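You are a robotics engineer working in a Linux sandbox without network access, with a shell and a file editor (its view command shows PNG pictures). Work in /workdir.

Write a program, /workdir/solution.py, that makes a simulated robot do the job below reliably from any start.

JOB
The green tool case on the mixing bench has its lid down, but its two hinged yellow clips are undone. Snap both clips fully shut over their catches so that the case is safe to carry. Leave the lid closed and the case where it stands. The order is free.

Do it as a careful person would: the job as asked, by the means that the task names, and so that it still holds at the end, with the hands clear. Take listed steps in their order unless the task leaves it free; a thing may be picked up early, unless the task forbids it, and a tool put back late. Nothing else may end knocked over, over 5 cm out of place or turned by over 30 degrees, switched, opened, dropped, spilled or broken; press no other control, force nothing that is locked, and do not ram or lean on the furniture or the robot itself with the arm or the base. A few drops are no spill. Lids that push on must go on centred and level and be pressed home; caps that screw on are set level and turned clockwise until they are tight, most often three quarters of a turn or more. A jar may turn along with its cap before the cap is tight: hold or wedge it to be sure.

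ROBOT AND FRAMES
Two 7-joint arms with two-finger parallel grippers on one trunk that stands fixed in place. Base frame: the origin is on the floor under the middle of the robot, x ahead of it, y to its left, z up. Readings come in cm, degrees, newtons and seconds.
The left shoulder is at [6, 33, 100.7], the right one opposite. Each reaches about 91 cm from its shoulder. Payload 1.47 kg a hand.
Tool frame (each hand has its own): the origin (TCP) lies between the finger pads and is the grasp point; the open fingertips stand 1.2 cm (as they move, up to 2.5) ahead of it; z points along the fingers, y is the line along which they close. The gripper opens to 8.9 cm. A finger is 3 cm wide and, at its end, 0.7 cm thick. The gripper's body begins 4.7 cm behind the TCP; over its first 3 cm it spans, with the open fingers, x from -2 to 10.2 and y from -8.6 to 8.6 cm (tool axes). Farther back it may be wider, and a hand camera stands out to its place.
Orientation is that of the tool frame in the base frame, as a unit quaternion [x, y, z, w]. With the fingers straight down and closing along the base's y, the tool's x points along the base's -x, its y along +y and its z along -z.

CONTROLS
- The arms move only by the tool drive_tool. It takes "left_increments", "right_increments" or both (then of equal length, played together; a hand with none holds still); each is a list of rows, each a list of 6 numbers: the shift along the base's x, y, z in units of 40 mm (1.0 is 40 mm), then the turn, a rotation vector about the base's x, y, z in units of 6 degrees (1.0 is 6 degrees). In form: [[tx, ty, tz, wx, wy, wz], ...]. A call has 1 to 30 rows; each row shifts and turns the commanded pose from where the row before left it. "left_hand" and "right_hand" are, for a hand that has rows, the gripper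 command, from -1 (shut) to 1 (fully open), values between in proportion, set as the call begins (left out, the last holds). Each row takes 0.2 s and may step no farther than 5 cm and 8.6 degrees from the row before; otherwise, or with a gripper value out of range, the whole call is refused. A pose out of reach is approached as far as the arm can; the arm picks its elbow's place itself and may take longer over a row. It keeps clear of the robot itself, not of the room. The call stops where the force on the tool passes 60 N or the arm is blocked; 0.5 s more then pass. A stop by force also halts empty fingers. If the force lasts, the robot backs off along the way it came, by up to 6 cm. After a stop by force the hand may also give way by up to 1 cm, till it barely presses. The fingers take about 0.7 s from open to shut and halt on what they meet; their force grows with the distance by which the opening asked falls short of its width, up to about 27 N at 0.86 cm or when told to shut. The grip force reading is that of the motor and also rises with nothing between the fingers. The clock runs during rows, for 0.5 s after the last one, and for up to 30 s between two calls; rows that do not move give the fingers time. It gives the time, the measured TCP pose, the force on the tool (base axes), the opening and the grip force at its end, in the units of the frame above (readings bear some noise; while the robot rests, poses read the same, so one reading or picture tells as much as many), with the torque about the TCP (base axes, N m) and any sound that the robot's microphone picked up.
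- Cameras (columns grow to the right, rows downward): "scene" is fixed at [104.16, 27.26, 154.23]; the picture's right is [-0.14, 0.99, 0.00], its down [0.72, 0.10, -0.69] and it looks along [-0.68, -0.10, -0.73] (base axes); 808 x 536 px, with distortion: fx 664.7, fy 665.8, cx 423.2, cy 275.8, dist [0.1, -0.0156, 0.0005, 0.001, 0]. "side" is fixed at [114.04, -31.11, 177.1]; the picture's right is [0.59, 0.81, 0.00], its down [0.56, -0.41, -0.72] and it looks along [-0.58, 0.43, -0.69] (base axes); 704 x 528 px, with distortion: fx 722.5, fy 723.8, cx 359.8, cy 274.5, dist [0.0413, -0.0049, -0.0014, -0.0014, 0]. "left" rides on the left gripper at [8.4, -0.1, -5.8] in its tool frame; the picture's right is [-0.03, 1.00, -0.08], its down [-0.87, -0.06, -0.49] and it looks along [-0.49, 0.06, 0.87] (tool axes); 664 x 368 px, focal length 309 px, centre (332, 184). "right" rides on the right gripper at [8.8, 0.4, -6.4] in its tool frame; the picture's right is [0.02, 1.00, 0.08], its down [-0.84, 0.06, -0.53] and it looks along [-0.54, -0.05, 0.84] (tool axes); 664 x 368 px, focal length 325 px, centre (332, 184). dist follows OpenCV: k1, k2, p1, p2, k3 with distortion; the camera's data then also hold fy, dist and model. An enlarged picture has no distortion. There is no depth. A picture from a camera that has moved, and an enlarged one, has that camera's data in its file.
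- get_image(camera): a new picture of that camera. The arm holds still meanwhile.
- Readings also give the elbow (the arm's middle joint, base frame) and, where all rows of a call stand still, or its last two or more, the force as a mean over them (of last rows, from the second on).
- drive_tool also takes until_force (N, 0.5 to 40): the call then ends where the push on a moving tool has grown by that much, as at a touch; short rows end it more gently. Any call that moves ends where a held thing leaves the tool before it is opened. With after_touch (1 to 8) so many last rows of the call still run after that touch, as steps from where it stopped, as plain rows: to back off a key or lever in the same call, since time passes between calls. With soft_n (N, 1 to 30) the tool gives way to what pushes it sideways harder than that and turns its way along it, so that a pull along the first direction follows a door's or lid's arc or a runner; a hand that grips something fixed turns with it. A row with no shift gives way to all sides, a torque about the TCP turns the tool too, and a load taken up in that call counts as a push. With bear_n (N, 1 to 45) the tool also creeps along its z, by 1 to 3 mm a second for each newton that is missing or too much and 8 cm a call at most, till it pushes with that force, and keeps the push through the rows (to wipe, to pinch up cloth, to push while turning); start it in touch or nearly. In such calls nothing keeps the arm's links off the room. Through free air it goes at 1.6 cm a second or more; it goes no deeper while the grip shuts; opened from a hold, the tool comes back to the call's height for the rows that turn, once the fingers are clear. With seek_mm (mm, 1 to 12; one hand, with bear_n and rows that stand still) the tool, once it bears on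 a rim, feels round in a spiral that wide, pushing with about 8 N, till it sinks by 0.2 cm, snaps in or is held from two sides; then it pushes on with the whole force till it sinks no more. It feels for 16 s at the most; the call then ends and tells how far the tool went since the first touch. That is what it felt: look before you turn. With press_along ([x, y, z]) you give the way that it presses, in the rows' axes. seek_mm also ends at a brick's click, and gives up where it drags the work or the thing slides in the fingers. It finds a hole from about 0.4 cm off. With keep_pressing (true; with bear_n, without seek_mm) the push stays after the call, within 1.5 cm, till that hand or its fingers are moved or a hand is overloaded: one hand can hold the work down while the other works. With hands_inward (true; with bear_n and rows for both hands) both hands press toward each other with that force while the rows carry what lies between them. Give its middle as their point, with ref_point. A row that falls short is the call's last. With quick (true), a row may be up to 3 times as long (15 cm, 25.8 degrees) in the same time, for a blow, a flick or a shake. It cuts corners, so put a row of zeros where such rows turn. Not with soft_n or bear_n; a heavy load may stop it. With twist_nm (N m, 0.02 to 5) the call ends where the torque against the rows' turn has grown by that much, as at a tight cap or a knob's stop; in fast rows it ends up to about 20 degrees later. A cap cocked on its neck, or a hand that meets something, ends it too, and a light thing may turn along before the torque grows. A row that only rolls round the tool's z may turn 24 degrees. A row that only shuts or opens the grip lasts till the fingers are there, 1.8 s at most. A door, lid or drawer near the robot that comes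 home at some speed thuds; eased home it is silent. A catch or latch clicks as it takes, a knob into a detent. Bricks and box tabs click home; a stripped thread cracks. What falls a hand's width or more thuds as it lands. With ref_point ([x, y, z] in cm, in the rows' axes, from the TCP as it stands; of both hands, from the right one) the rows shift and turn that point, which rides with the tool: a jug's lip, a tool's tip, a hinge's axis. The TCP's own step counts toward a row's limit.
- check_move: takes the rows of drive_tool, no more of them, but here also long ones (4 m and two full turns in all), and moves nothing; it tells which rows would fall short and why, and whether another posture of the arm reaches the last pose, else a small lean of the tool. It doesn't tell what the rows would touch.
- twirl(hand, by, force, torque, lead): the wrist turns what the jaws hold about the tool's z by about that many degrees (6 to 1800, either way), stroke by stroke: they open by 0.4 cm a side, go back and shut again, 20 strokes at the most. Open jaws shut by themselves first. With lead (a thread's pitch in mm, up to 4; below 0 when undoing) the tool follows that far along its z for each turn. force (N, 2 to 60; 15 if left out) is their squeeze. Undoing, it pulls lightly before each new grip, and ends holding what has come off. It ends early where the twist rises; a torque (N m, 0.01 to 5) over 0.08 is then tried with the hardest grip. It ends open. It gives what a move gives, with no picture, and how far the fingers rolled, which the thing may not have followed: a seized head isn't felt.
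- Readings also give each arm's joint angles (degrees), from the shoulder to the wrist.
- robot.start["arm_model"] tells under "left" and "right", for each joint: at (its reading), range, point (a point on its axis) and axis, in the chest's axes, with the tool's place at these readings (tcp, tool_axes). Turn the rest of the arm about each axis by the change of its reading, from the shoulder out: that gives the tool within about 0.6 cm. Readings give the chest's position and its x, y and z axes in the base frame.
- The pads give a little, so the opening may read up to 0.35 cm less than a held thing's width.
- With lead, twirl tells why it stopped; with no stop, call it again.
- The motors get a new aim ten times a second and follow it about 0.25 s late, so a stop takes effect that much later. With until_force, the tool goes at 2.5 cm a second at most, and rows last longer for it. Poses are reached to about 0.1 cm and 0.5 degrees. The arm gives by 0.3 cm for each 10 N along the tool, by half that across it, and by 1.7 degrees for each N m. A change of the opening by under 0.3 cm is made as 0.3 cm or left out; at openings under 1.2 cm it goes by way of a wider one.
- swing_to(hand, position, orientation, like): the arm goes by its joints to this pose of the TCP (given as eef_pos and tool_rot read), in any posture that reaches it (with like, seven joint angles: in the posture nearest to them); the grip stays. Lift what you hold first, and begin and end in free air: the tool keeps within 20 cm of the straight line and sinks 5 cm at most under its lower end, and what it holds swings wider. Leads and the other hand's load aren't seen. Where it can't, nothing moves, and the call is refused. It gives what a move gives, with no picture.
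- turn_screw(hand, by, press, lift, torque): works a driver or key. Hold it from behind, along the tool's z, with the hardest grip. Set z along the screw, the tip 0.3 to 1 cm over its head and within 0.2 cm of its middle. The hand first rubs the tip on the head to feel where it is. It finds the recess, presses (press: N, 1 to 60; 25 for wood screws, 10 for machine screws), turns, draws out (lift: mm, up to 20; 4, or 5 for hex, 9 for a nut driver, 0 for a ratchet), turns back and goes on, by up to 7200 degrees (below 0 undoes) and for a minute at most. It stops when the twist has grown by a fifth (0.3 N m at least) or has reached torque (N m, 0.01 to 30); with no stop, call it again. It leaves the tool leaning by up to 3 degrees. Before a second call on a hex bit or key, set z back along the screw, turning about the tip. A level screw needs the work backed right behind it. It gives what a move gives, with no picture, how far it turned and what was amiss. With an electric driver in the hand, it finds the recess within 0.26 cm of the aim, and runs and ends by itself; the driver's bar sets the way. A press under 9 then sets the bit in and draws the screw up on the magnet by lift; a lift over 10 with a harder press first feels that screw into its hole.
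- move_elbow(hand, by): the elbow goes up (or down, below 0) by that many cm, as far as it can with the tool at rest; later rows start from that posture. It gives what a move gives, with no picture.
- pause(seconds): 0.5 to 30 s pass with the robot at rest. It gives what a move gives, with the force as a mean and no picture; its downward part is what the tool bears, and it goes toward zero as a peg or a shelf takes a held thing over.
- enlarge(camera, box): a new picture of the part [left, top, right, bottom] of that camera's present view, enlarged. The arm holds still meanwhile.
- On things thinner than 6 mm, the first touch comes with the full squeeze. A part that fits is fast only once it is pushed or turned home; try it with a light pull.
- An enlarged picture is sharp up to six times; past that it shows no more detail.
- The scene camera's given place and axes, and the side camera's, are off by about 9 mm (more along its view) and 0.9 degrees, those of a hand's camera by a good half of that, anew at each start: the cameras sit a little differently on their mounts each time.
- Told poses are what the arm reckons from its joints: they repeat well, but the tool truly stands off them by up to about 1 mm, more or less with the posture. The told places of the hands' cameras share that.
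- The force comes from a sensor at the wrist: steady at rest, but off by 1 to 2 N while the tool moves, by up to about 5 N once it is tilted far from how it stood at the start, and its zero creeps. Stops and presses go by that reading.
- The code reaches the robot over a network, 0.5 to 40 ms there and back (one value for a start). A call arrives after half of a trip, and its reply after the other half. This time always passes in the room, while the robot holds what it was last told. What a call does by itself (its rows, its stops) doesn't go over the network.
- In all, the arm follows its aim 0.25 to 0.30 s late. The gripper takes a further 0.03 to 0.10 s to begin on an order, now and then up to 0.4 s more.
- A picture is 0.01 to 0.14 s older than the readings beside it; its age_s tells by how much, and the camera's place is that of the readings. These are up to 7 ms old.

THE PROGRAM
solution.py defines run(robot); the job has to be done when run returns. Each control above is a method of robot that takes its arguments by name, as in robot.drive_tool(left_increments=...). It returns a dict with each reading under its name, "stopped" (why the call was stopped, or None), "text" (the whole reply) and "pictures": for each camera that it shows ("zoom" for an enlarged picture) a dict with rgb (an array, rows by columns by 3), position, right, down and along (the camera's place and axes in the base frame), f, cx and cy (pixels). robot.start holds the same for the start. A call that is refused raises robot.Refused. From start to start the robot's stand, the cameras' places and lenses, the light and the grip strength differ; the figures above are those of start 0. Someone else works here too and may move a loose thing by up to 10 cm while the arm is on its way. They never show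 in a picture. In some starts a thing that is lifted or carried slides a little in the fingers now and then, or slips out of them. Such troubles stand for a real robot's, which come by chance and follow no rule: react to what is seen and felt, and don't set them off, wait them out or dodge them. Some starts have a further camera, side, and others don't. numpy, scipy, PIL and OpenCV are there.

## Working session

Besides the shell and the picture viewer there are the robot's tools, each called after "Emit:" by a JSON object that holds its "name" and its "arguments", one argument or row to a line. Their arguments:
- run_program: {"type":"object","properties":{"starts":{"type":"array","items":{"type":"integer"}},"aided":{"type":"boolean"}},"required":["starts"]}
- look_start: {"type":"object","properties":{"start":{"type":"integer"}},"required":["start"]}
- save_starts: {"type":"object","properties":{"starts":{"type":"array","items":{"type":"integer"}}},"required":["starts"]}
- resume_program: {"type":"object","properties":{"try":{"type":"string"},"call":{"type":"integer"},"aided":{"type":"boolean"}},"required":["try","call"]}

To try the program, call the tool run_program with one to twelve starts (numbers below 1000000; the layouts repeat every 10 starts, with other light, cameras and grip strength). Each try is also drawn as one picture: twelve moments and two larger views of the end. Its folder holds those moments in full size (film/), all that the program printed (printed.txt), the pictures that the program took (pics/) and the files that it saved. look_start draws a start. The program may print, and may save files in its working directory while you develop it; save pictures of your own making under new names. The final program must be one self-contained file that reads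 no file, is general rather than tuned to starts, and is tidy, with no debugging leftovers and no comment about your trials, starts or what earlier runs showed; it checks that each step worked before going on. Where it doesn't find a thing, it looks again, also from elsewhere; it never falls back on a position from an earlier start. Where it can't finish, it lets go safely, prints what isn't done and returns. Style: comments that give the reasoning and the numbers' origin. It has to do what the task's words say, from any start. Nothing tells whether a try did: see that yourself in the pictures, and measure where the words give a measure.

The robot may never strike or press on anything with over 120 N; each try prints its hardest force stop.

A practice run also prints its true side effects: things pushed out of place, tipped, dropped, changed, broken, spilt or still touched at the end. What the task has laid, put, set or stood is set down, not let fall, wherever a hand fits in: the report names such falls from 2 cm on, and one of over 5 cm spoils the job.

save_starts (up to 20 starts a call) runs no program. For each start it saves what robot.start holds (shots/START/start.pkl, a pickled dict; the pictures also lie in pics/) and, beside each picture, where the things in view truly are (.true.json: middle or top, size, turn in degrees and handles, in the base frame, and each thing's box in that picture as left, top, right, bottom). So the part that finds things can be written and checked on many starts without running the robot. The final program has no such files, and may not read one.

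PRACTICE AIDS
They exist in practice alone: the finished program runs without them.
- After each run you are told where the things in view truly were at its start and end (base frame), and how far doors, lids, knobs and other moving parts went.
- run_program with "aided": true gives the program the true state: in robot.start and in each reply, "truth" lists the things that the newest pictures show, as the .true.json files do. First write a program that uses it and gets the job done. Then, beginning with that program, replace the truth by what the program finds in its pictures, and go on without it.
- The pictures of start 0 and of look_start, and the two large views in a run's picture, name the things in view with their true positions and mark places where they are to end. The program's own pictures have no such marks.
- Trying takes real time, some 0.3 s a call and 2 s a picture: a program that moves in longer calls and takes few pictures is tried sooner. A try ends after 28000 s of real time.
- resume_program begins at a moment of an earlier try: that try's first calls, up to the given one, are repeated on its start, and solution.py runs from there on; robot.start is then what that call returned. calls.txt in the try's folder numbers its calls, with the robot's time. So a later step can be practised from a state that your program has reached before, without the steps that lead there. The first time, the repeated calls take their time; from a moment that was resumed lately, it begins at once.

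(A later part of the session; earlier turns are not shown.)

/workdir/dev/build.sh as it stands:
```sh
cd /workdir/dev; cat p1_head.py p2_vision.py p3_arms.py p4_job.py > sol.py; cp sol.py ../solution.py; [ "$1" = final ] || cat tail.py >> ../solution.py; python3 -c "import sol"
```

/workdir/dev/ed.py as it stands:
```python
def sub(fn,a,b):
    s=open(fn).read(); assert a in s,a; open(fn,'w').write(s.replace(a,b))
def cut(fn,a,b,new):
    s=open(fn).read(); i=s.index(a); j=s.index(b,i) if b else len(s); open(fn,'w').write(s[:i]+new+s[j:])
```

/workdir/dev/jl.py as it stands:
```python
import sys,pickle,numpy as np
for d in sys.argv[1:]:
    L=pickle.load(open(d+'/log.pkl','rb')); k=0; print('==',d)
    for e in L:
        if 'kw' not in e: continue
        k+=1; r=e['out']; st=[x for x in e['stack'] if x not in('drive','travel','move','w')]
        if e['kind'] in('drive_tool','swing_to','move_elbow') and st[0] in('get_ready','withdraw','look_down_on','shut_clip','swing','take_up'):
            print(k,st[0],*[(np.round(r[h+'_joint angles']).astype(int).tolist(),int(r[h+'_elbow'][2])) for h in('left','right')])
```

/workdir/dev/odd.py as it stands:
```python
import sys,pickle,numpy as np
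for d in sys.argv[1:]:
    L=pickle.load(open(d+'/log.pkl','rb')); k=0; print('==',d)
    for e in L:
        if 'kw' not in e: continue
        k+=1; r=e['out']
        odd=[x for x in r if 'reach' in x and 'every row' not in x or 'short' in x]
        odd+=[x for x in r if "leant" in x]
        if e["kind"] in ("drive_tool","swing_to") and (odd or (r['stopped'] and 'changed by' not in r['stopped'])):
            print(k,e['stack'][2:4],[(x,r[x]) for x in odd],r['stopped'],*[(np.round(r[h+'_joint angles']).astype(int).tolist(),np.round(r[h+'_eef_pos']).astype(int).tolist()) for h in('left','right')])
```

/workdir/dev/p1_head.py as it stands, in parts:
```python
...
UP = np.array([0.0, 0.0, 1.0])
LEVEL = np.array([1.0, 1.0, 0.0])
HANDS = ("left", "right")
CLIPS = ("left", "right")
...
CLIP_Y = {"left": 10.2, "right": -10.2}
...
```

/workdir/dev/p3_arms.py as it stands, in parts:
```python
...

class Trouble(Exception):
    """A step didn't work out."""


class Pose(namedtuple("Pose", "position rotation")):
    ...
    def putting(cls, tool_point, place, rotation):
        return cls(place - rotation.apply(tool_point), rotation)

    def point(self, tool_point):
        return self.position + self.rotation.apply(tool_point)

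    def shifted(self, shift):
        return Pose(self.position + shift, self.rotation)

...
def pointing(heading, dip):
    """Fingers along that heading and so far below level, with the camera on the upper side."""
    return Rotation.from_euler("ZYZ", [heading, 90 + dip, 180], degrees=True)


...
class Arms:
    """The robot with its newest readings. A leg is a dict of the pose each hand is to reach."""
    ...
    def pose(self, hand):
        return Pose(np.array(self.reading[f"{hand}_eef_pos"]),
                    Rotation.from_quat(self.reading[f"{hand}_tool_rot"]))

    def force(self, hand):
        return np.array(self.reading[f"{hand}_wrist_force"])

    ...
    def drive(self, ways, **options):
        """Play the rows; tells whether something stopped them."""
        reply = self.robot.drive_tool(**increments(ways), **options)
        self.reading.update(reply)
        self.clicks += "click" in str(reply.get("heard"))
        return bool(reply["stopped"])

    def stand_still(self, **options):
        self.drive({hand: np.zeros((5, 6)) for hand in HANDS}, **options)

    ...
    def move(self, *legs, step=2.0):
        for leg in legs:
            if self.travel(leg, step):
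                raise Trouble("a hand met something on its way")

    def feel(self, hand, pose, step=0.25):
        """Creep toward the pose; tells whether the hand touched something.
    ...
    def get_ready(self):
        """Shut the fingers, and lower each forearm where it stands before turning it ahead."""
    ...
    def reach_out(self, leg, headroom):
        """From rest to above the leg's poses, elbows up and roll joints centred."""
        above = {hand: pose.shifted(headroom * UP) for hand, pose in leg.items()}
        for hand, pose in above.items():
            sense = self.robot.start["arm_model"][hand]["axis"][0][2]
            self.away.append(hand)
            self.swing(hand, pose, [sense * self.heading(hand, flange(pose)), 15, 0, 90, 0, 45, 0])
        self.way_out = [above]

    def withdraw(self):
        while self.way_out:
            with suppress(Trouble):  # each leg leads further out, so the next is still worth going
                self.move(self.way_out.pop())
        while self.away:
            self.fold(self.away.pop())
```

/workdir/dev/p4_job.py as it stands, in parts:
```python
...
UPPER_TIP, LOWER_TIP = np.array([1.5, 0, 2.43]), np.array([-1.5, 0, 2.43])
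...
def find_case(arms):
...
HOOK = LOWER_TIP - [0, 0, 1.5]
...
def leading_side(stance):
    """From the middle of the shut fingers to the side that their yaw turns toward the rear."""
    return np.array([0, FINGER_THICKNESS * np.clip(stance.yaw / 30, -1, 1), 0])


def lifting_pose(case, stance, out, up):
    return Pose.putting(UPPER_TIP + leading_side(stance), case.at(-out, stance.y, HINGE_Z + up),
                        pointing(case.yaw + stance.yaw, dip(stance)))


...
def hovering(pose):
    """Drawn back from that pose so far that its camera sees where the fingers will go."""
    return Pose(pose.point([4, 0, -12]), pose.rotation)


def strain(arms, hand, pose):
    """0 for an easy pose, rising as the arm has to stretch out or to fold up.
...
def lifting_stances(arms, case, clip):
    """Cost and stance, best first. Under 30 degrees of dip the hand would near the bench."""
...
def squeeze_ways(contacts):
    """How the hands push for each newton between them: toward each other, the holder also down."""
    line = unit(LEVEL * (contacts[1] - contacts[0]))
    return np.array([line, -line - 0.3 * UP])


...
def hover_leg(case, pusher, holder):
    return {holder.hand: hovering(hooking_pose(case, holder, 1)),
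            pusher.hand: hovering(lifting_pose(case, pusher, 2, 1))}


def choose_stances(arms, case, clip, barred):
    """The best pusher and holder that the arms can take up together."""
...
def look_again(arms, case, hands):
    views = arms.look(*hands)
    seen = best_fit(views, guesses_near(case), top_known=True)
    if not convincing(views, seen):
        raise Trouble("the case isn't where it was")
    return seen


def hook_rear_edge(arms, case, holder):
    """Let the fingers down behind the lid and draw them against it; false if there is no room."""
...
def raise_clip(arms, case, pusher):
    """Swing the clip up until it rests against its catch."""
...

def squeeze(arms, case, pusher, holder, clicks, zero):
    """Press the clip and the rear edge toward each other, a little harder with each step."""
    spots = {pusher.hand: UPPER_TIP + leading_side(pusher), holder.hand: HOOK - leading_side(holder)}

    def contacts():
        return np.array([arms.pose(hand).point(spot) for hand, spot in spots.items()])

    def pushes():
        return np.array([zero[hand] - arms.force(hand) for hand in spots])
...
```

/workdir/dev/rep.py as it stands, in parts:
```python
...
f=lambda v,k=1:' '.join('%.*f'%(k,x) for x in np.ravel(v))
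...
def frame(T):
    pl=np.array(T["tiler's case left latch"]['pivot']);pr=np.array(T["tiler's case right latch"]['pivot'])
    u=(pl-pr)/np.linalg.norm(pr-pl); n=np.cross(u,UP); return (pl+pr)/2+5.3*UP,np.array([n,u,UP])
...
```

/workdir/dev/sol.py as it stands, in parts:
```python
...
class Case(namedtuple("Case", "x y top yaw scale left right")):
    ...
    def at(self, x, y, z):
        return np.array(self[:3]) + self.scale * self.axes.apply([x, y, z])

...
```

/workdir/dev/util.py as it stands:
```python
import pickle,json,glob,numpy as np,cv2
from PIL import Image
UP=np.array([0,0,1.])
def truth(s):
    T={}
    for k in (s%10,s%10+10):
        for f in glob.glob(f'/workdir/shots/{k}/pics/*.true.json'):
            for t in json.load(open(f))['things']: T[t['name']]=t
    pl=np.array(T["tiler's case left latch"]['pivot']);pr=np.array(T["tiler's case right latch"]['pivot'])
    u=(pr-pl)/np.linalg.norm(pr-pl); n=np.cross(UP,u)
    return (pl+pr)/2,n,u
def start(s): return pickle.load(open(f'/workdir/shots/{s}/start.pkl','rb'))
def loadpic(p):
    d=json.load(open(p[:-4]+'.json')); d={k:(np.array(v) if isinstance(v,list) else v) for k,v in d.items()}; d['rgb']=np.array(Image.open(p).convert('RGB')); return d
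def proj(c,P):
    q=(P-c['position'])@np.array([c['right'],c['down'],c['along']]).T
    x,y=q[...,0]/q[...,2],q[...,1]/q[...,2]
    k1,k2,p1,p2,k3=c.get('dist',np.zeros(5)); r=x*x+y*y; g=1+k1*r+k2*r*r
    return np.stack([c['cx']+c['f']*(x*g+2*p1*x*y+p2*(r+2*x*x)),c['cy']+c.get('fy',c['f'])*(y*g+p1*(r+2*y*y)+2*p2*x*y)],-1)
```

```bash
cd /workdir/dev; python3 odd.py ../runs/014_start2; python3 jl.py ../runs/014_start2; cat >> p3_arms.py <<'E'


class Press:
    """Hands that bear on the case, each with one point of its fingers, steered by their forces.

    Make it while they are free and turned as they will be, since that is their sensors' zero.
    Its arrays have a row for each hand.
    """

    def __init__(self, arms, spots):
        self.arms, self.spots = arms, spots
        arms.stand_still()
        self.zero = np.array([arms.force(hand) for hand in spots])
        self.lag = np.zeros_like(self.zero)  # the arms are springs: how far each aims past its place
        self.twisted = 0.0

    def contacts(self):
        return np.array([self.arms.pose(hand).point(spot) for hand, spot in self.spots.items()])

    def pushes(self):
        return self.zero - [self.arms.force(hand) for hand in self.spots]

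    def nudge(self, shifts, twist=0.0, rows=1):
        """Shift the points and twist about them; two still rows then give steady forces."""
        before, ways = self.contacts(), {}
        for hand, shift, contact in zip(self.spots, shifts, before):
            swing = np.cross(np.radians(twist) * UP, self.arms.pose(hand).position - contact)
            ways[hand] = [np.r_[shift + swing, twist * UP] / rows] * rows + [np.zeros(6)] * 2
        if self.arms.drive(ways):
            self.lag[:], self.twisted = 0, 0  # a stop takes the load off
            raise Trouble("an arm gave out")
        self.lag += shifts - (self.contacts() - before)
        self.twisted += twist

    def close_in(self, ways, most):
        """Step each hand along its way until it touches; tells whether all of them do."""
        for _ in range(round(most / 0.15)):
            free = (self.pushes() * ways).sum(1, keepdims=True) < 2
            if not free.any():
                return True
            self.nudge(0.15 * ways * free)
        return False

    def steer(self, wanted, drift=0.0, twist=0.0):
        """One step toward the wanted pushes and against the drift. An arm takes 10 to 50 N a cm."""
        lag = self.lag + np.clip(0.025 * (wanted - self.pushes()) - 0.4 * drift, -0.3, 0.3)
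        lag /= np.maximum(1, np.linalg.norm(lag, axis=1, keepdims=True) / MOST_LAG)
        self.nudge(lag - self.lag, twist)

    def ease_off(self):
        self.nudge(-self.lag, -self.twisted / 2, rows=8)
E
python3 - <<'E'
from ed import *
A='p3_arms.py';J='p4_job.py'
sub(A,"class Trouble","MOST_LAG = 3.4  # an arm stops as blocked once it lags 3.7 cm behind its aim\n\n\nclass Trouble")
sub(A,"            self.away.append(hand)\n","            self.away += [hand] * (hand not in self.away)\n")
cut(J,"def squeeze(arms",None,'''def squeeze(press, clicked):
    """Press the clip and the rear edge toward each other, a little harder with each step."""
    start = press.contacts()
    ways = squeeze_ways(start)
    for _ in range(45):
        moved = press.contacts() - start
        closed = (moved * ways * LEVEL).sum() / 2
        drift = moved - closed * ways * LEVEL
        if closed > 1 or np.linalg.norm(drift, axis=1).max() > 1.5:
            raise Trouble("a hand slipped")
        load, home = press.pushes()[0] @ ways[0], clicked()
        press.steer(min(load + 5, 50) * ways, drift)
        if home and load > 6:
            return
    raise Trouble("it doesn't click")


def shut_with_both_hands(arms, case, clip, barred, clicked):
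    pusher, holder = choose_stances(arms, case, clip, barred)
    case = look_again(arms, case, HANDS)
    press = Press(arms, {pusher.hand: UPPER_TIP + leading_side(pusher),
                         holder.hand: HOOK - leading_side(holder)})
    if not hook_rear_edge(arms, case, holder):
        barred.add(holder.y)
        raise Trouble("something stands close behind the case")
    raise_clip(arms, case, pusher)
    try:
        if not press.close_in(np.outer([1, -1], case.inward), most=2.7):
            raise Trouble("the fingers don't meet the case")
        squeeze(press, clicked)
    finally:
        press.ease_off()
        arms.move({pusher.hand: arms.pose(pusher.hand).shifted(-2.5 * case.inward),
                   holder.hand: arms.pose(holder.hand).shifted(4 * UP + 0.5 * case.inward)}, step=1)
    arms.move(hover_leg(case, pusher, holder))
    return look_again(arms, case, HANDS)


STRADDLE_WIDTH = 5.4


def pin(side):
    return np.array([1.5, -side * STRADDLE_WIDTH / 2, 2.2])


def straddling_pose(case, clip, side):
    rotation = pointing(case.yaw - 28 * side, 90) * Rotation.from_euler("XY", [21 * side, -12], degrees=True)
    return Pose.putting(pin(side), case.at(1.35, CLIP_Y[clip] + 4.6 * side, 0), rotation)


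def pin_and_twist(press, case, side, clicked):
    start = press.contacts()
    for step in range(40):
        if np.linalg.norm(press.contacts() - start) > 1:
            raise Trouble("the finger on the lid slipped")
        home = clicked()
        press.steer(min(4 * step + 4, 48) * (0.15 * case.inward - UP), twist=side * (step >= 14))
        if home:
            return
    raise Trouble("it doesn't click")


def shut_with_one_hand(arms, case, clip, clicked):
    cost, pusher, side = min(
        (cost + strain(arms, stance.hand, straddling_pose(case, clip, side).shifted(3 * UP))
         + 2 * (side * CLIP_Y[clip] > 0), stance, side)
        for (cost, stance), side in product(lifting_stances(arms, case, clip), (1, -1)))
    if not np.isfinite(cost):
        raise Trouble("it is out of reach")
    hand = pusher.hand
    hover = {hand: hovering(lifting_pose(case, pusher, 2, 1))}
    arms.reach_out(hover, headroom=6)
    arms.move(hover)
    arms.way_out.append(hover)
    case = look_again(arms, case, [hand])
    press = Press(arms, {hand: UPPER_TIP + leading_side(pusher)})
    raise_clip(arms, case, pusher)
    press.close_in(case.inward, most=2.1)
    shift = (press.contacts()[0] - case.at(-0.6, 0, 0)) @ case.inward * case.inward
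    felt = case._replace(x=case.x + shift[0], y=case.y + shift[1])
    arms.move(hover)
    astride = straddling_pose(felt, clip, side)
    arms.move({hand: astride.shifted(6 * UP)})
    arms.stand_still(**{f"{hand}_hand": 2 * STRADDLE_WIDTH / 8.9 - 1})
    press = Press(arms, {hand: pin(side)})
    try:
        if not arms.feel(hand, astride.shifted(-0.7 * UP)) or press.contacts()[0, 2] > case.top + 0.35:
            raise Trouble("the finger doesn't come down on the lid")
        pin_and_twist(press, case, side, clicked)
    finally:
        press.ease_off()
        arms.move({hand: arms.pose(hand).shifted(6 * UP - case.inward)}, step=1)
        arms.stand_still(**{f"{hand}_hand": -1})
    arms.move(hover)
    return look_again(arms, case, [hand])


def run(robot):
    arms = Arms(robot)
    arms.get_ready()
    case = find_case(arms)
    barred = set()
    for clip in CLIPS:
        clicks = arms.clicks
        for attempt in range(ATTEMPTS):
            try:
                if ONE:
                    case = shut_with_one_hand(arms, case, clip, lambda: arms.clicks > clicks)
                else:
                    case = shut_with_both_hands(arms, case, clip, barred, lambda: arms.clicks > clicks)
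                if getattr(case, clip) > 20:
                    raise Trouble("it doesn't stand upright")
                break
            except Trouble as trouble:
                print(f"The {clip} clip: {trouble}.")
            finally:
                arms.withdraw()
ONE=True;ATTEMPTS=1
''')
E
sh build.sh; cat > one.py <<'E'
from rep import *
from scipy.spatial.transform import Rotation as R
def tipz(w): return np.sqrt(5.5**2-(w/2-.9)**2)-3.0
ev=int(sys.argv[1])
for d in sys.argv[2:]:
    s,L=load(d); T={}; i=0; print('==',d); o,n,u=truth(s); prev=None
    for j,e in enumerate(L):
        r=e['out']
        if not isinstance(r,dict): continue
        for t in r.get('truth') or []: T[t['name']]=t
        if 'pin_and_twist' not in e['stack']: i=0; continue
        h='left' if 'left_increments' in e['kw'] else 'right'
        O,M=frame(T); q=R.from_quat(r[h+'_tool_rot']); w=r[h+'_width']; P=sorted([r[h+'_eef_pos']+q.apply([1.5,k*w/2,tipz(w)]) for k in(1,-1)],key=lambda p:p[2])
        if i==0: O0,M0=O,M
        F=np.array(r[h+'_wrist_force']); mo=np.array(r[h+'_moment'])*100-np.cross(P[1]-r[h+'_eef_pos'],F)
        clip='left' if (M@(P[0]-O))[1]>0 else 'right'
        if i%ev==0 or r.get('heard') or 'pin_and_twist' not in L[j+1].get('stack',[]):
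            print(i,h[0],'F',f(M@F,0),'Mz %.0f'%mo[2],'A',f(M@(P[0]-O),2),'B',f(M@(P[1]-O),2),'w',w,r[h+'_gripper_force'],'|',T[f"tiler's case {clip} latch"]['now'],f((M@(O-O0))[:2]),'%.1f'%np.degrees(np.cross(M0[0],M[0])[2]),r.get('heard',''),(r['stopped'] or '')[20:60])
        i+=1
E
```

```text
== ../runs/014_start2
== ../runs/014_start2
2 swing ([121, 60, -104, 129, -38, -63, 84], 116) ([-63, -30, 26, 114, 12, 93, 141], 128)
3 swing ([73, 14, -82, 137, -16, -42, 25], 128) ([-63, -30, 26, 114, 12, 93, 141], 128)
4 swing ([73, 14, -82, 137, -16, -42, 25], 128) ([-134, -40, 84, 133, -34, -53, 62], 123)
5 swing ([73, 14, -82, 137, -16, -42, 25], 128) ([-16, 3, 17, 138, 2, -41, -2], 129)
6 swing ([73, 14, -82, 137, -16, -42, 25], 128) ([5, -53, -40, 119, -33, 105, -78], 121)Traceback (most recent call last):
  File "/workdir/dev/jl.py", line 7, in <module>
    if e['kind'] in('drive_tool','swing_to','move_elbow') and st[0] in('get_ready','withdraw','look_down_on','shut_clip','swing','take_up'):
                                                              ~~^^^
IndexError: list index out of range
```

Emit:
{"name": "run_program", "arguments": {
  "starts": [2,4,8],
  "aided": true
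}}

```text
start 2: the program ran to its end; ended at 165 s after 78 calls; force stops 0; side effects: none; picture: runs/015_start2/film.png
truly, at the start (base frame, cm): tiler's case left latch middle [32.5, -43.2, 90.2], turned to 80.0 degrees (shut 0.0, open 80.0); tiler's case right latch middle [18.4, -58.0, 90.2], turned to 80.0 degrees (shut 0.0, open 80.0); tiler's case lid middle [35.7, -60.3, 94.6], turned to -0.0 degrees (shut 0.0, open 105.0); tiler's case middle [35.9, -60.5, 88.5], turned -134.0 degrees; mixing scale tare button middle [48.1, -36.0, 87.0], slid to -0.0 (shut 0.0, open 0.2); mixing scale middle [57.6, -32.2, 86.0], turned -100.0 degrees; primer pot middle [58.9, -70.1, 90.1], turned -50.0 degrees; paint pot middle [46.6, -78.3, 90.6], turned -46.0 degrees
truly, at the end (base frame, cm): tiler's case left latch middle [33.2, -43.8, 91.5], turned to 29.6 degrees (shut 0.0, open 80.0); tiler's case right latch middle [18.5, -58.0, 90.2], turned to 80.0 degrees (shut 0.0, open 80.0); mixing scale middle [57.6, -32.2, 86.0], turned -100.0 degrees; mixing scale tare button middle [48.1, -36.0, 87.0], slid to -0.0 (shut 0.0, open 0.2); plaster pot middle [74.6, -54.6, 89.6], turned -64.0 degrees; paddle mixer head middle [104.0, -33.5, 123.2], turned to 60.0 degrees (shut 0.0, open 60.0); paddle mixer plug middle [100.3, -54.7, 105.1], turned -142.0 degrees; paddle mixer cord middle [99.9, -47.5, 90.6]; primer pot middle [58.9, -70.1, 90.1], turned -50.0 degrees; tiler's case lid middle [35.8, -60.4, 94.6], turned to -0.0 degrees (shut 0.0, open 105.0)
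truly, parts that move: tiler's case left latch turns from 0 (shut) to 80 (open) degrees: 80 at the start, 29.6 to 80 on the way, 29.6 at the end; tiler's case right latch turns from 0 (shut) to 80 (open) degrees: 80 at the start, 80 to 80 on the way, 80 at the end; tiler's case lid turns from 0 (shut) to 105 (open) degrees: -0 at the start, -0 to -0 on the way, -0 at the end; mixing scale tare button slides from 0 (shut) to 2 (open) mm: -0 at the start, -0 to -0 on the way, -0 at the end; paddle mixer head turns from 0 (shut) to 60 (open) degrees: 60 at the start, 60 to 60 on the way, 60 at the end
The left clip: the finger on the lid slipped.
The right clip: the finger doesn't come down on the lid.

start 4: the program ran to its end; ended at 149 s after 70 calls; force stops 0; side effects: none; picture: runs/015_start4/film.png
truly, at the start (base frame, cm): tiler's case left latch middle [51.3, 4.8, 91.7], turned to 80.0 degrees (shut 0.0, open 80.0); tiler's case right latch middle [58.1, -14.5, 91.7], turned to 80.0 degrees (shut 0.0, open 80.0); mixing scale tare button middle [45.8, 32.6, 88.5], slid to -0.0 (shut 0.0, open 0.2); mixing scale middle [53.5, 39.4, 87.5], turned -81.0 degrees; tiler's case lid middle [68.0, -0.2, 96.1], turned to -0.0 degrees (shut 0.0, open 105.0); tiler's case middle [68.2, -0.1, 90.0], turned -71.0 degrees
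truly, at the end (base frame, cm): tiler's case left latch middle [51.7, 4.9, 92.5], turned to 52.5 degrees (shut 0.0, open 80.0); tiler's case right latch middle [58.6, -14.3, 92.6], turned to 49.2 degrees (shut 0.0, open 80.0); mixing scale middle [53.5, 39.4, 87.5], turned -81.0 degrees; mixing scale tare button middle [45.8, 32.6, 88.5], slid to -0.0 (shut 0.0, open 0.2); primer pot middle [86.3, 17.7, 91.6], turned -51.0 degrees; plaster pot middle [93.5, 33.8, 91.1], turned 38.0 degrees; tiler's case lid middle [68.1, -0.1, 96.1], turned to -0.0 degrees (shut 0.0, open 105.0); tiler's case middle [68.3, -0.1, 90.0], turned -70.0 degrees; orange sponge middle [97.5, -19.9, 88.6]; mug middle [61.4, -59.7, 81.4], turned 18.0 degrees; paint pot middle [96.9, -8.7, 92.1], turned 45.0 degrees; kettle lid middle [94.6, -63.9, 98.1], turned to -0.0 degrees (shut 0.0, open 82.0)
truly, parts that move: tiler's case left latch turns from 0 (shut) to 80 (open) degrees: 80 at the start, 50.8 to 80 on the way, 52.5 at the end; tiler's case right latch turns from 0 (shut) to 80 (open) degrees: 80 at the start, 48.5 to 80 on the way, 49.2 at the end; mixing scale tare button slides from 0 (shut) to 2 (open) mm: -0 at the start, -0 to -0 on the way, -0 at the end; tiler's case lid turns from 0 (shut) to 105 (open) degrees: -0 at the start, -0 to -0 on the way, -0 at the end; kettle lid turns from 0 (shut) to 82 (open) degrees: -0 at the start, -0 to -0 on the way, -0 at the end
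The left clip: the finger doesn't come down on the lid.
The right clip: the finger doesn't come down on the lid.

start 8: the program ran to its end; ended at 114 s after 56 calls; force stops 0; side effects: none; picture: runs/015_start8/film.png
truly, at the start (base frame, cm): tiler's case left latch middle [48.8, 1.1, 91.1], turned to 80.0 degrees (shut 0.0, open 80.0); tiler's case right latch middle [53.8, -18.7, 91.1], turned to 80.0 degrees (shut 0.0, open 80.0); mixing scale tare button middle [47.7, 32.6, 87.9], slid to -0.0 (shut 0.0, open 0.2); tiler's case lid middle [65.1, -5.4, 95.4], turned to -0.0 degrees (shut 0.0, open 105.0); mixing scale middle [57.5, 35.7, 86.8], turned -105.0 degrees; tiler's case middle [65.3, -5.3, 89.3], turned -76.0 degrees
truly, at the end (base frame, cm): tiler's case left latch middle [48.8, 1.1, 91.1], turned to 80.0 degrees (shut 0.0, open 80.0); tiler's case right latch middle [54.3, -18.6, 92.0], turned to 44.4 degrees (shut 0.0, open 80.0); mixing scale middle [57.5, 35.7, 86.8], turned -105.0 degrees; mixing scale tare button middle [47.7, 32.6, 87.9], slid to -0.0 (shut 0.0, open 0.2); tiler's case lid middle [65.1, -5.4, 95.4], turned to -0.0 degrees (shut 0.0, open 105.0); orange sponge middle [92.4, -25.9, 88.0]; tiler's case middle [65.3, -5.3, 89.3], turned -76.0 degrees; paint pot middle [92.8, -9.6, 91.5], turned -41.0 degrees; primer pot middle [91.6, 6.9, 91.0], turned 15.0 degrees; kettle lid middle [86.3, -69.6, 97.4], turned to -0.0 degrees (shut 0.0, open 82.0)
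truly, parts that move: tiler's case left latch turns from 0 (shut) to 80 (open) degrees: 80 at the start, 80 to 80 on the way, 80 at the end; tiler's case right latch turns from 0 (shut) to 80 (open) degrees: 80 at the start, 42.6 to 80 on the way, 44.4 at the end; mixing scale tare button slides from 0 (shut) to 2 (open) mm: -0 at the start, -0 to -0 on the way, -0 at the end; tiler's case lid turns from 0 (shut) to 105 (open) degrees: -0 at the start, -0 to -0 on the way, -0 at the end; kettle lid turns from 0 (shut) to 82 (open) degrees: -0 at the start, -0 to -0 on the way, -0 at the end
The left clip: the case isn't where it was.
The right clip: an arm gave out.
```

```bash
cd /workdir/dev; python3 odd.py ../runs/015_*; python3 one.py 4 ../runs/015_*
```

```text
== ../runs/015_start2
== ../runs/015_start4
== ../runs/015_start8
50 ['steer', 'pin_and_twist'] [] stopped in row 3 (right hand): the held thing left the tool; the commanded pose is now the measured one ([73, 15, -82, 137, -15, -42, 24], [66, 33, 111]) ([13, 6, -5, 111, 28, 67, 8], [53, -17, 97])
== ../runs/015_start2
0 r F -0 -0 3 Mz -3 A -2.11 9.78 -2.10 B 0.42 5.38 -0.14 w 5.44 1.0 | 29.6 0.0 0.0 0.0  
4 r F -0 -0 0 Mz -3 A -2.18 9.63 -2.94 B 0.32 5.25 -1.00 w 5.41 0.0 | 29.6 0.0 0.0 0.2  
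5 r F -3 -0 1 Mz -2 A -2.19 9.64 -3.19 B 0.31 5.25 -1.24 w 5.41 0.0 | 29.6 0.1 0.1 0.0  
== ../runs/015_start4
== ../runs/015_start8
0 r F -1 -0 2 Mz -1 A -1.72 -10.36 -2.02 B 0.76 -5.94 -0.05 w 5.44 0.9 | 42.8 0.0 0.0 0.0  
4 r F -5 1 12 Mz -5 A -1.63 -10.24 -2.16 B 0.89 -5.70 -0.05 w 5.6 3.6 | 42.8 0.0 0.0 0.0  
6 r F -1 -1 3 Mz -2 A -1.46 -10.07 -2.17 B 0.94 -5.62 -0.04 w 5.48 0.5 | 44.4 0.0 0.0 0.0  ght hand): the held thing left the tool;
```

```bash
cd /workdir/dev; python3 rep.py raise_clip,close_in,fit,stop ../runs/015_start4 | head -32; sed -i 's/and st\[0\] in/and st and st[0] in/' jl.py; python3 jl.py ../runs/015_start4 ../runs/015_start8; python3 - <<'E'
import pickle
L=pickle.load(open('/workdir/runs/015_start2/log.pkl','rb'))
for e in L[2:4]: print(e['kw'],[l for l in e['out']['text'].split('\n') if not l.startswith(('right','chest','left_'))])
E
```

```text
== ../runs/015_start4
5 fit -0.18 -1.04 -0.56 yaw -1.9 sc 1.000 ang 91 76 [80.0, 80.0]
7 fit 0.68 0.17 0.30 yaw 0.9 sc 1.000 ang 77 99 [80.0, 80.0]
9 touch_li L F 0 1 -0 @ 23.9 31.1 15.6 R F -0 -0 1 @ 9.1 0.6 1.8 | 80.0 80.0  d): the force on the tool changed 
10 touch_li L F -0 1 -0 @ 23.9 31.1 15.6 R F -0 -0 1 @ 9.1 0.6 1.8 | 80.0 80.0  ): the force on the tool changed b
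12 fit 0.71 0.21 -0.07 yaw 0.9 sc 1.011 ang 76 100 [80.0, 80.0]
15 fit -0.87 0.48 -0.07 yaw 0.8 sc 0.966 ang 42 46 [80.0, 80.0]
17 raise_cl L F 0 0 -0 @ -7.1 10.2 -3.8 R F 0 -0 0 @ 2.2 -31.2 15.6 | 80.0 80.0  
18 raise_cl L F -0 1 -0 @ -6.5 10.2 -6.6 R F 0 -0 1 @ 2.2 -31.2 15.6 | 80.0 80.0  
19 raise_cl L F -0 0 -0 @ -3.8 10.3 -6.5 R F 0 -0 1 @ 2.2 -31.2 15.6 | 80.0 80.0  
20 raise_cl L F -1 0 -0 @ -3.5 10.3 -4.4 R F 0 -0 0 @ 2.2 -31.2 15.6 | 70.4 80.0  
21 raise_cl L F -0 0 -0 @ -3.0 10.3 -2.3 R F 0 -0 1 @ 2.2 -31.2 15.6 | 52.6 80.0  
22 raise_cl L F -0 1 0 @ -2.7 10.3 -1.8 R F 0 -0 1 @ 2.2 -31.2 15.6 | 52.6 80.0  
23 close_in L F -0 1 -0 @ -2.6 10.3 -1.8 R F 0 -0 1 @ 2.2 -31.2 15.6 | 52.6 80.0  
24 close_in L F -0 0 -1 @ -2.5 10.4 -1.8 R F 0 0 1 @ 2.2 -31.2 15.6 | 52.6 80.0  
25 close_in L F -0 0 0 @ -2.3 10.3 -1.8 R F 0 0 1 @ 2.2 -31.2 15.6 | 52.6 80.0  
26 close_in L F 0 1 -0 @ -2.1 10.3 -1.8 R F 0 0 1 @ 2.2 -31.2 15.6 | 52.6 80.0  
27 close_in L F 0 0 -0 @ -2.0 10.3 -1.8 R F 0 -0 1 @ 2.2 -31.2 15.6 | 52.6 80.0  
28 close_in L F -0 0 -0 @ -1.8 10.4 -1.8 R F 0 -0 1 @ 2.2 -31.2 15.6 | 52.6 80.0  
29 close_in L F -0 0 -0 @ -1.8 10.3 -1.8 R F 0 0 1 @ 2.2 -31.2 15.6 | 52.6 80.0  
30 close_in L F -2 1 1 @ -1.6 10.3 -1.8 R F 0 0 1 @ 2.2 -31.2 15.6 | 51.0 80.0  
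44 fit -0.78 0.13 -0.07 yaw -0.1 sc 0.997 ang 32 39 [52.5, 80.0]
46 raise_cl L F -0 1 -0 @ 23.9 31.2 15.6 R F 0 -0 0 @ -7.1 -10.0 -3.9 | 52.5 80.0  
47 raise_cl L F -0 1 -0 @ 23.9 31.2 15.6 R F 0 0 -0 @ -6.5 -10.1 -6.6 | 52.5 80.0  
48 raise_cl L F -0 1 -1 @ 23.9 31.2 15.6 R F 0 -0 0 @ -3.7 -10.1 -6.9 | 52.5 80.0  
49 raise_cl L F -0 1 -1 @ 23.9 31.2 15.6 R F 0 0 0 @ -3.3 -10.1 -4.5 | 52.5 67.3  
50 raise_cl L F -0 1 -0 @ 23.9 31.2 15.6 R F -0 -0 0 @ -2.9 -10.0 -2.4 | 52.5 49.6  
51 raise_cl L F -0 1 -1 @ 23.9 31.2 15.6 R F -0 -0 0 @ -2.6 -10.1 -1.8 | 52.5 49.6  
52 close_in L F -0 1 -0 @ 23.9 31.2 15.6 R F -0 -0 0 @ -2.5 -10.1 -1.8 | 52.5 49.6  
53 close_in L F 0 1 -0 @ 23.9 31.2 15.6 R F -0 -0 0 @ -2.3 -10.1 -1.8 | 52.5 49.6  
54 close_in L F 0 1 -0 @ 23.9 31.2 15.6 R F -0 -0 0 @ -2.2 -10.0 -1.8 | 52.5 49.6  
55 close_in L F 0 1 -1 @ 23.9 31.2 15.6 R F -0 -0 0 @ -2.0 -10.0 -1.8 | 52.5 49.6  
== ../runs/015_start4
2 swing ([145, -60, -77, 129, 38, -64, -85], 116) ([64, -28, -24, 109, -12, 98, -139], 128)
3 swing ([73, 15, -82, 137, -16, -43, 25], 128) ([64, -28, -24, 109, -12, 98, -139], 128)
4 swing ([73, 15, -82, 137, -16, -43, 25], 128) ([142, -61, -76, 129, 38, -64, -85], 116)
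5 swing ([73, 15, -82, 137, -16, -43, 25], 128) ([-65, 8, 69, 138, 7, -41, -12], 129)
6 swing ([73, 15, -82, 137, -16, -43, 25], 128) ([27, -21, 1, 115, 0, 47, 0], 130)
11 withdraw ([73, 15, -82, 137, -16, -43, 25], 128) ([25, -21, 2, 115, 1, 47, -1], 130)
12 swing ([73, 15, -82, 137, -16, -43, 25], 128) ([-65, 8, 70, 137, 9, -41, -14], 129)
13 swing ([-14, -21, 58, 115, -21, 60, 73], 129) ([-65, 8, 70, 138, 9, -41, -13], 129)
39 withdraw ([-17, -21, 62, 123, -23, 52, 79], 129) ([-65, 8, 70, 138, 9, -41, -13], 129)
40 withdraw ([-14, -21, 58, 115, -20, 59, 72], 129) ([-65, 8, 70, 138, 9, -41, -13], 129)
41 swing ([73, 15, -82, 137, -16, -42, 25], 128) ([-65, 8, 70, 138, 9, -41, -13], 129)
42 swing ([73, 15, -82, 137, -16, -42, 25], 128) ([-12, -30, 28, 135, 28, 33, -21], 128)
68 withdraw ([73, 15, -82, 137, -16, -42, 25], 128) ([-5, -25, 24, 142, 26, 22, -20], 129)
69 withdraw ([73, 15, -82, 137, -16, -42, 25], 128) ([-6, -28, 23, 135, 23, 32, -17], 128)
70 swing ([73, 15, -82, 137, -16, -42, 25], 128) ([-65, 8, 70, 138, 9, -41, -13], 129)
== ../runs/015_start8
2 swing ([101, 9, -72, 137, -10, -41, 15], 129) ([61, -44, -34, 126, -23, 92, -146], 124)
3 swing ([6, 3, -7, 138, -1, -40, 1], 129) ([61, -44, -34, 126, -23, 92, -146], 124)
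4 swing ([6, 3, -7, 138, -1, -40, 1], 129) ([117, -39, -84, 133, 34, -52, -61], 123)
5 swing ([6, 3, -7, 138, -1, -40, 1], 129) ([13, 3, -14, 138, -2, -41, 2], 129)
6 swing ([6, 3, -7, 138, -1, -40, 1], 129) ([26, -22, 0, 110, 0, 59, 0], 129)
11 withdraw ([6, 3, -7, 138, -1, -40, 1], 129) ([24, -22, 2, 110, 1, 59, -1], 129)
12 swing ([6, 3, -7, 138, -1, -40, 1], 129) ([73, 14, -82, 137, -16, -42, 25], 128)
13 swing ([-10, -22, 58, 117, -20, 58, 72], 128) ([73, 14, -82, 137, -16, -42, 25], 128)
16 withdraw ([-12, -21, 63, 124, -23, 50, 78], 128) ([73, 14, -82, 137, -16, -42, 25], 128)
17 withdraw ([-9, -22, 58, 117, -20, 58, 72], 128) ([73, 14, -82, 137, -16, -42, 25], 128)
18 swing ([73, 14, -82, 137, -15, -42, 24], 128) ([73, 14, -82, 137, -16, -42, 25], 128)
19 swing ([73, 15, -82, 137, -15, -42, 24], 128) ([16, -31, 0, 135, -2, 44, 3], 128)
54 withdraw ([73, 15, -82, 137, -15, -42, 24], 128) ([13, -30, 3, 144, 1, 34, 1], 128)
55 withdraw ([73, 15, -82, 137, -15, -42, 24], 128) ([13, -31, 3, 134, 1, 44, 1], 128)
56 swing ([73, 15, -82, 137, -15, -42, 24], 128) ([73, 14, -82, 137, -16, -42, 25], 128)
{'hand': 'left', 'position': [40.596330295607025, -16.122674884993003, 111.28253883768276], 'orientation': [0.6798965033577181, -0.35293743575230657, 0.5705009052061836, 0.29614967216841553], 'like': [44.0, -4.4, 10.2, 135.0, 0.0, -40.0, 0.0]} ['clock: 7.5']
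{'hand': 'left', 'position': [66.09977293374469, 33.007, 111.28253883768275], 'orientation': [0.766044443118978, 4.6906693763513654e-17, 0.6427876096865394, 3.935938943670993e-17], 'like': [0.0, 5.0, 0.0, 135.0, 0.0, -40.0, 0.0]} ['clock: 9.5']
```

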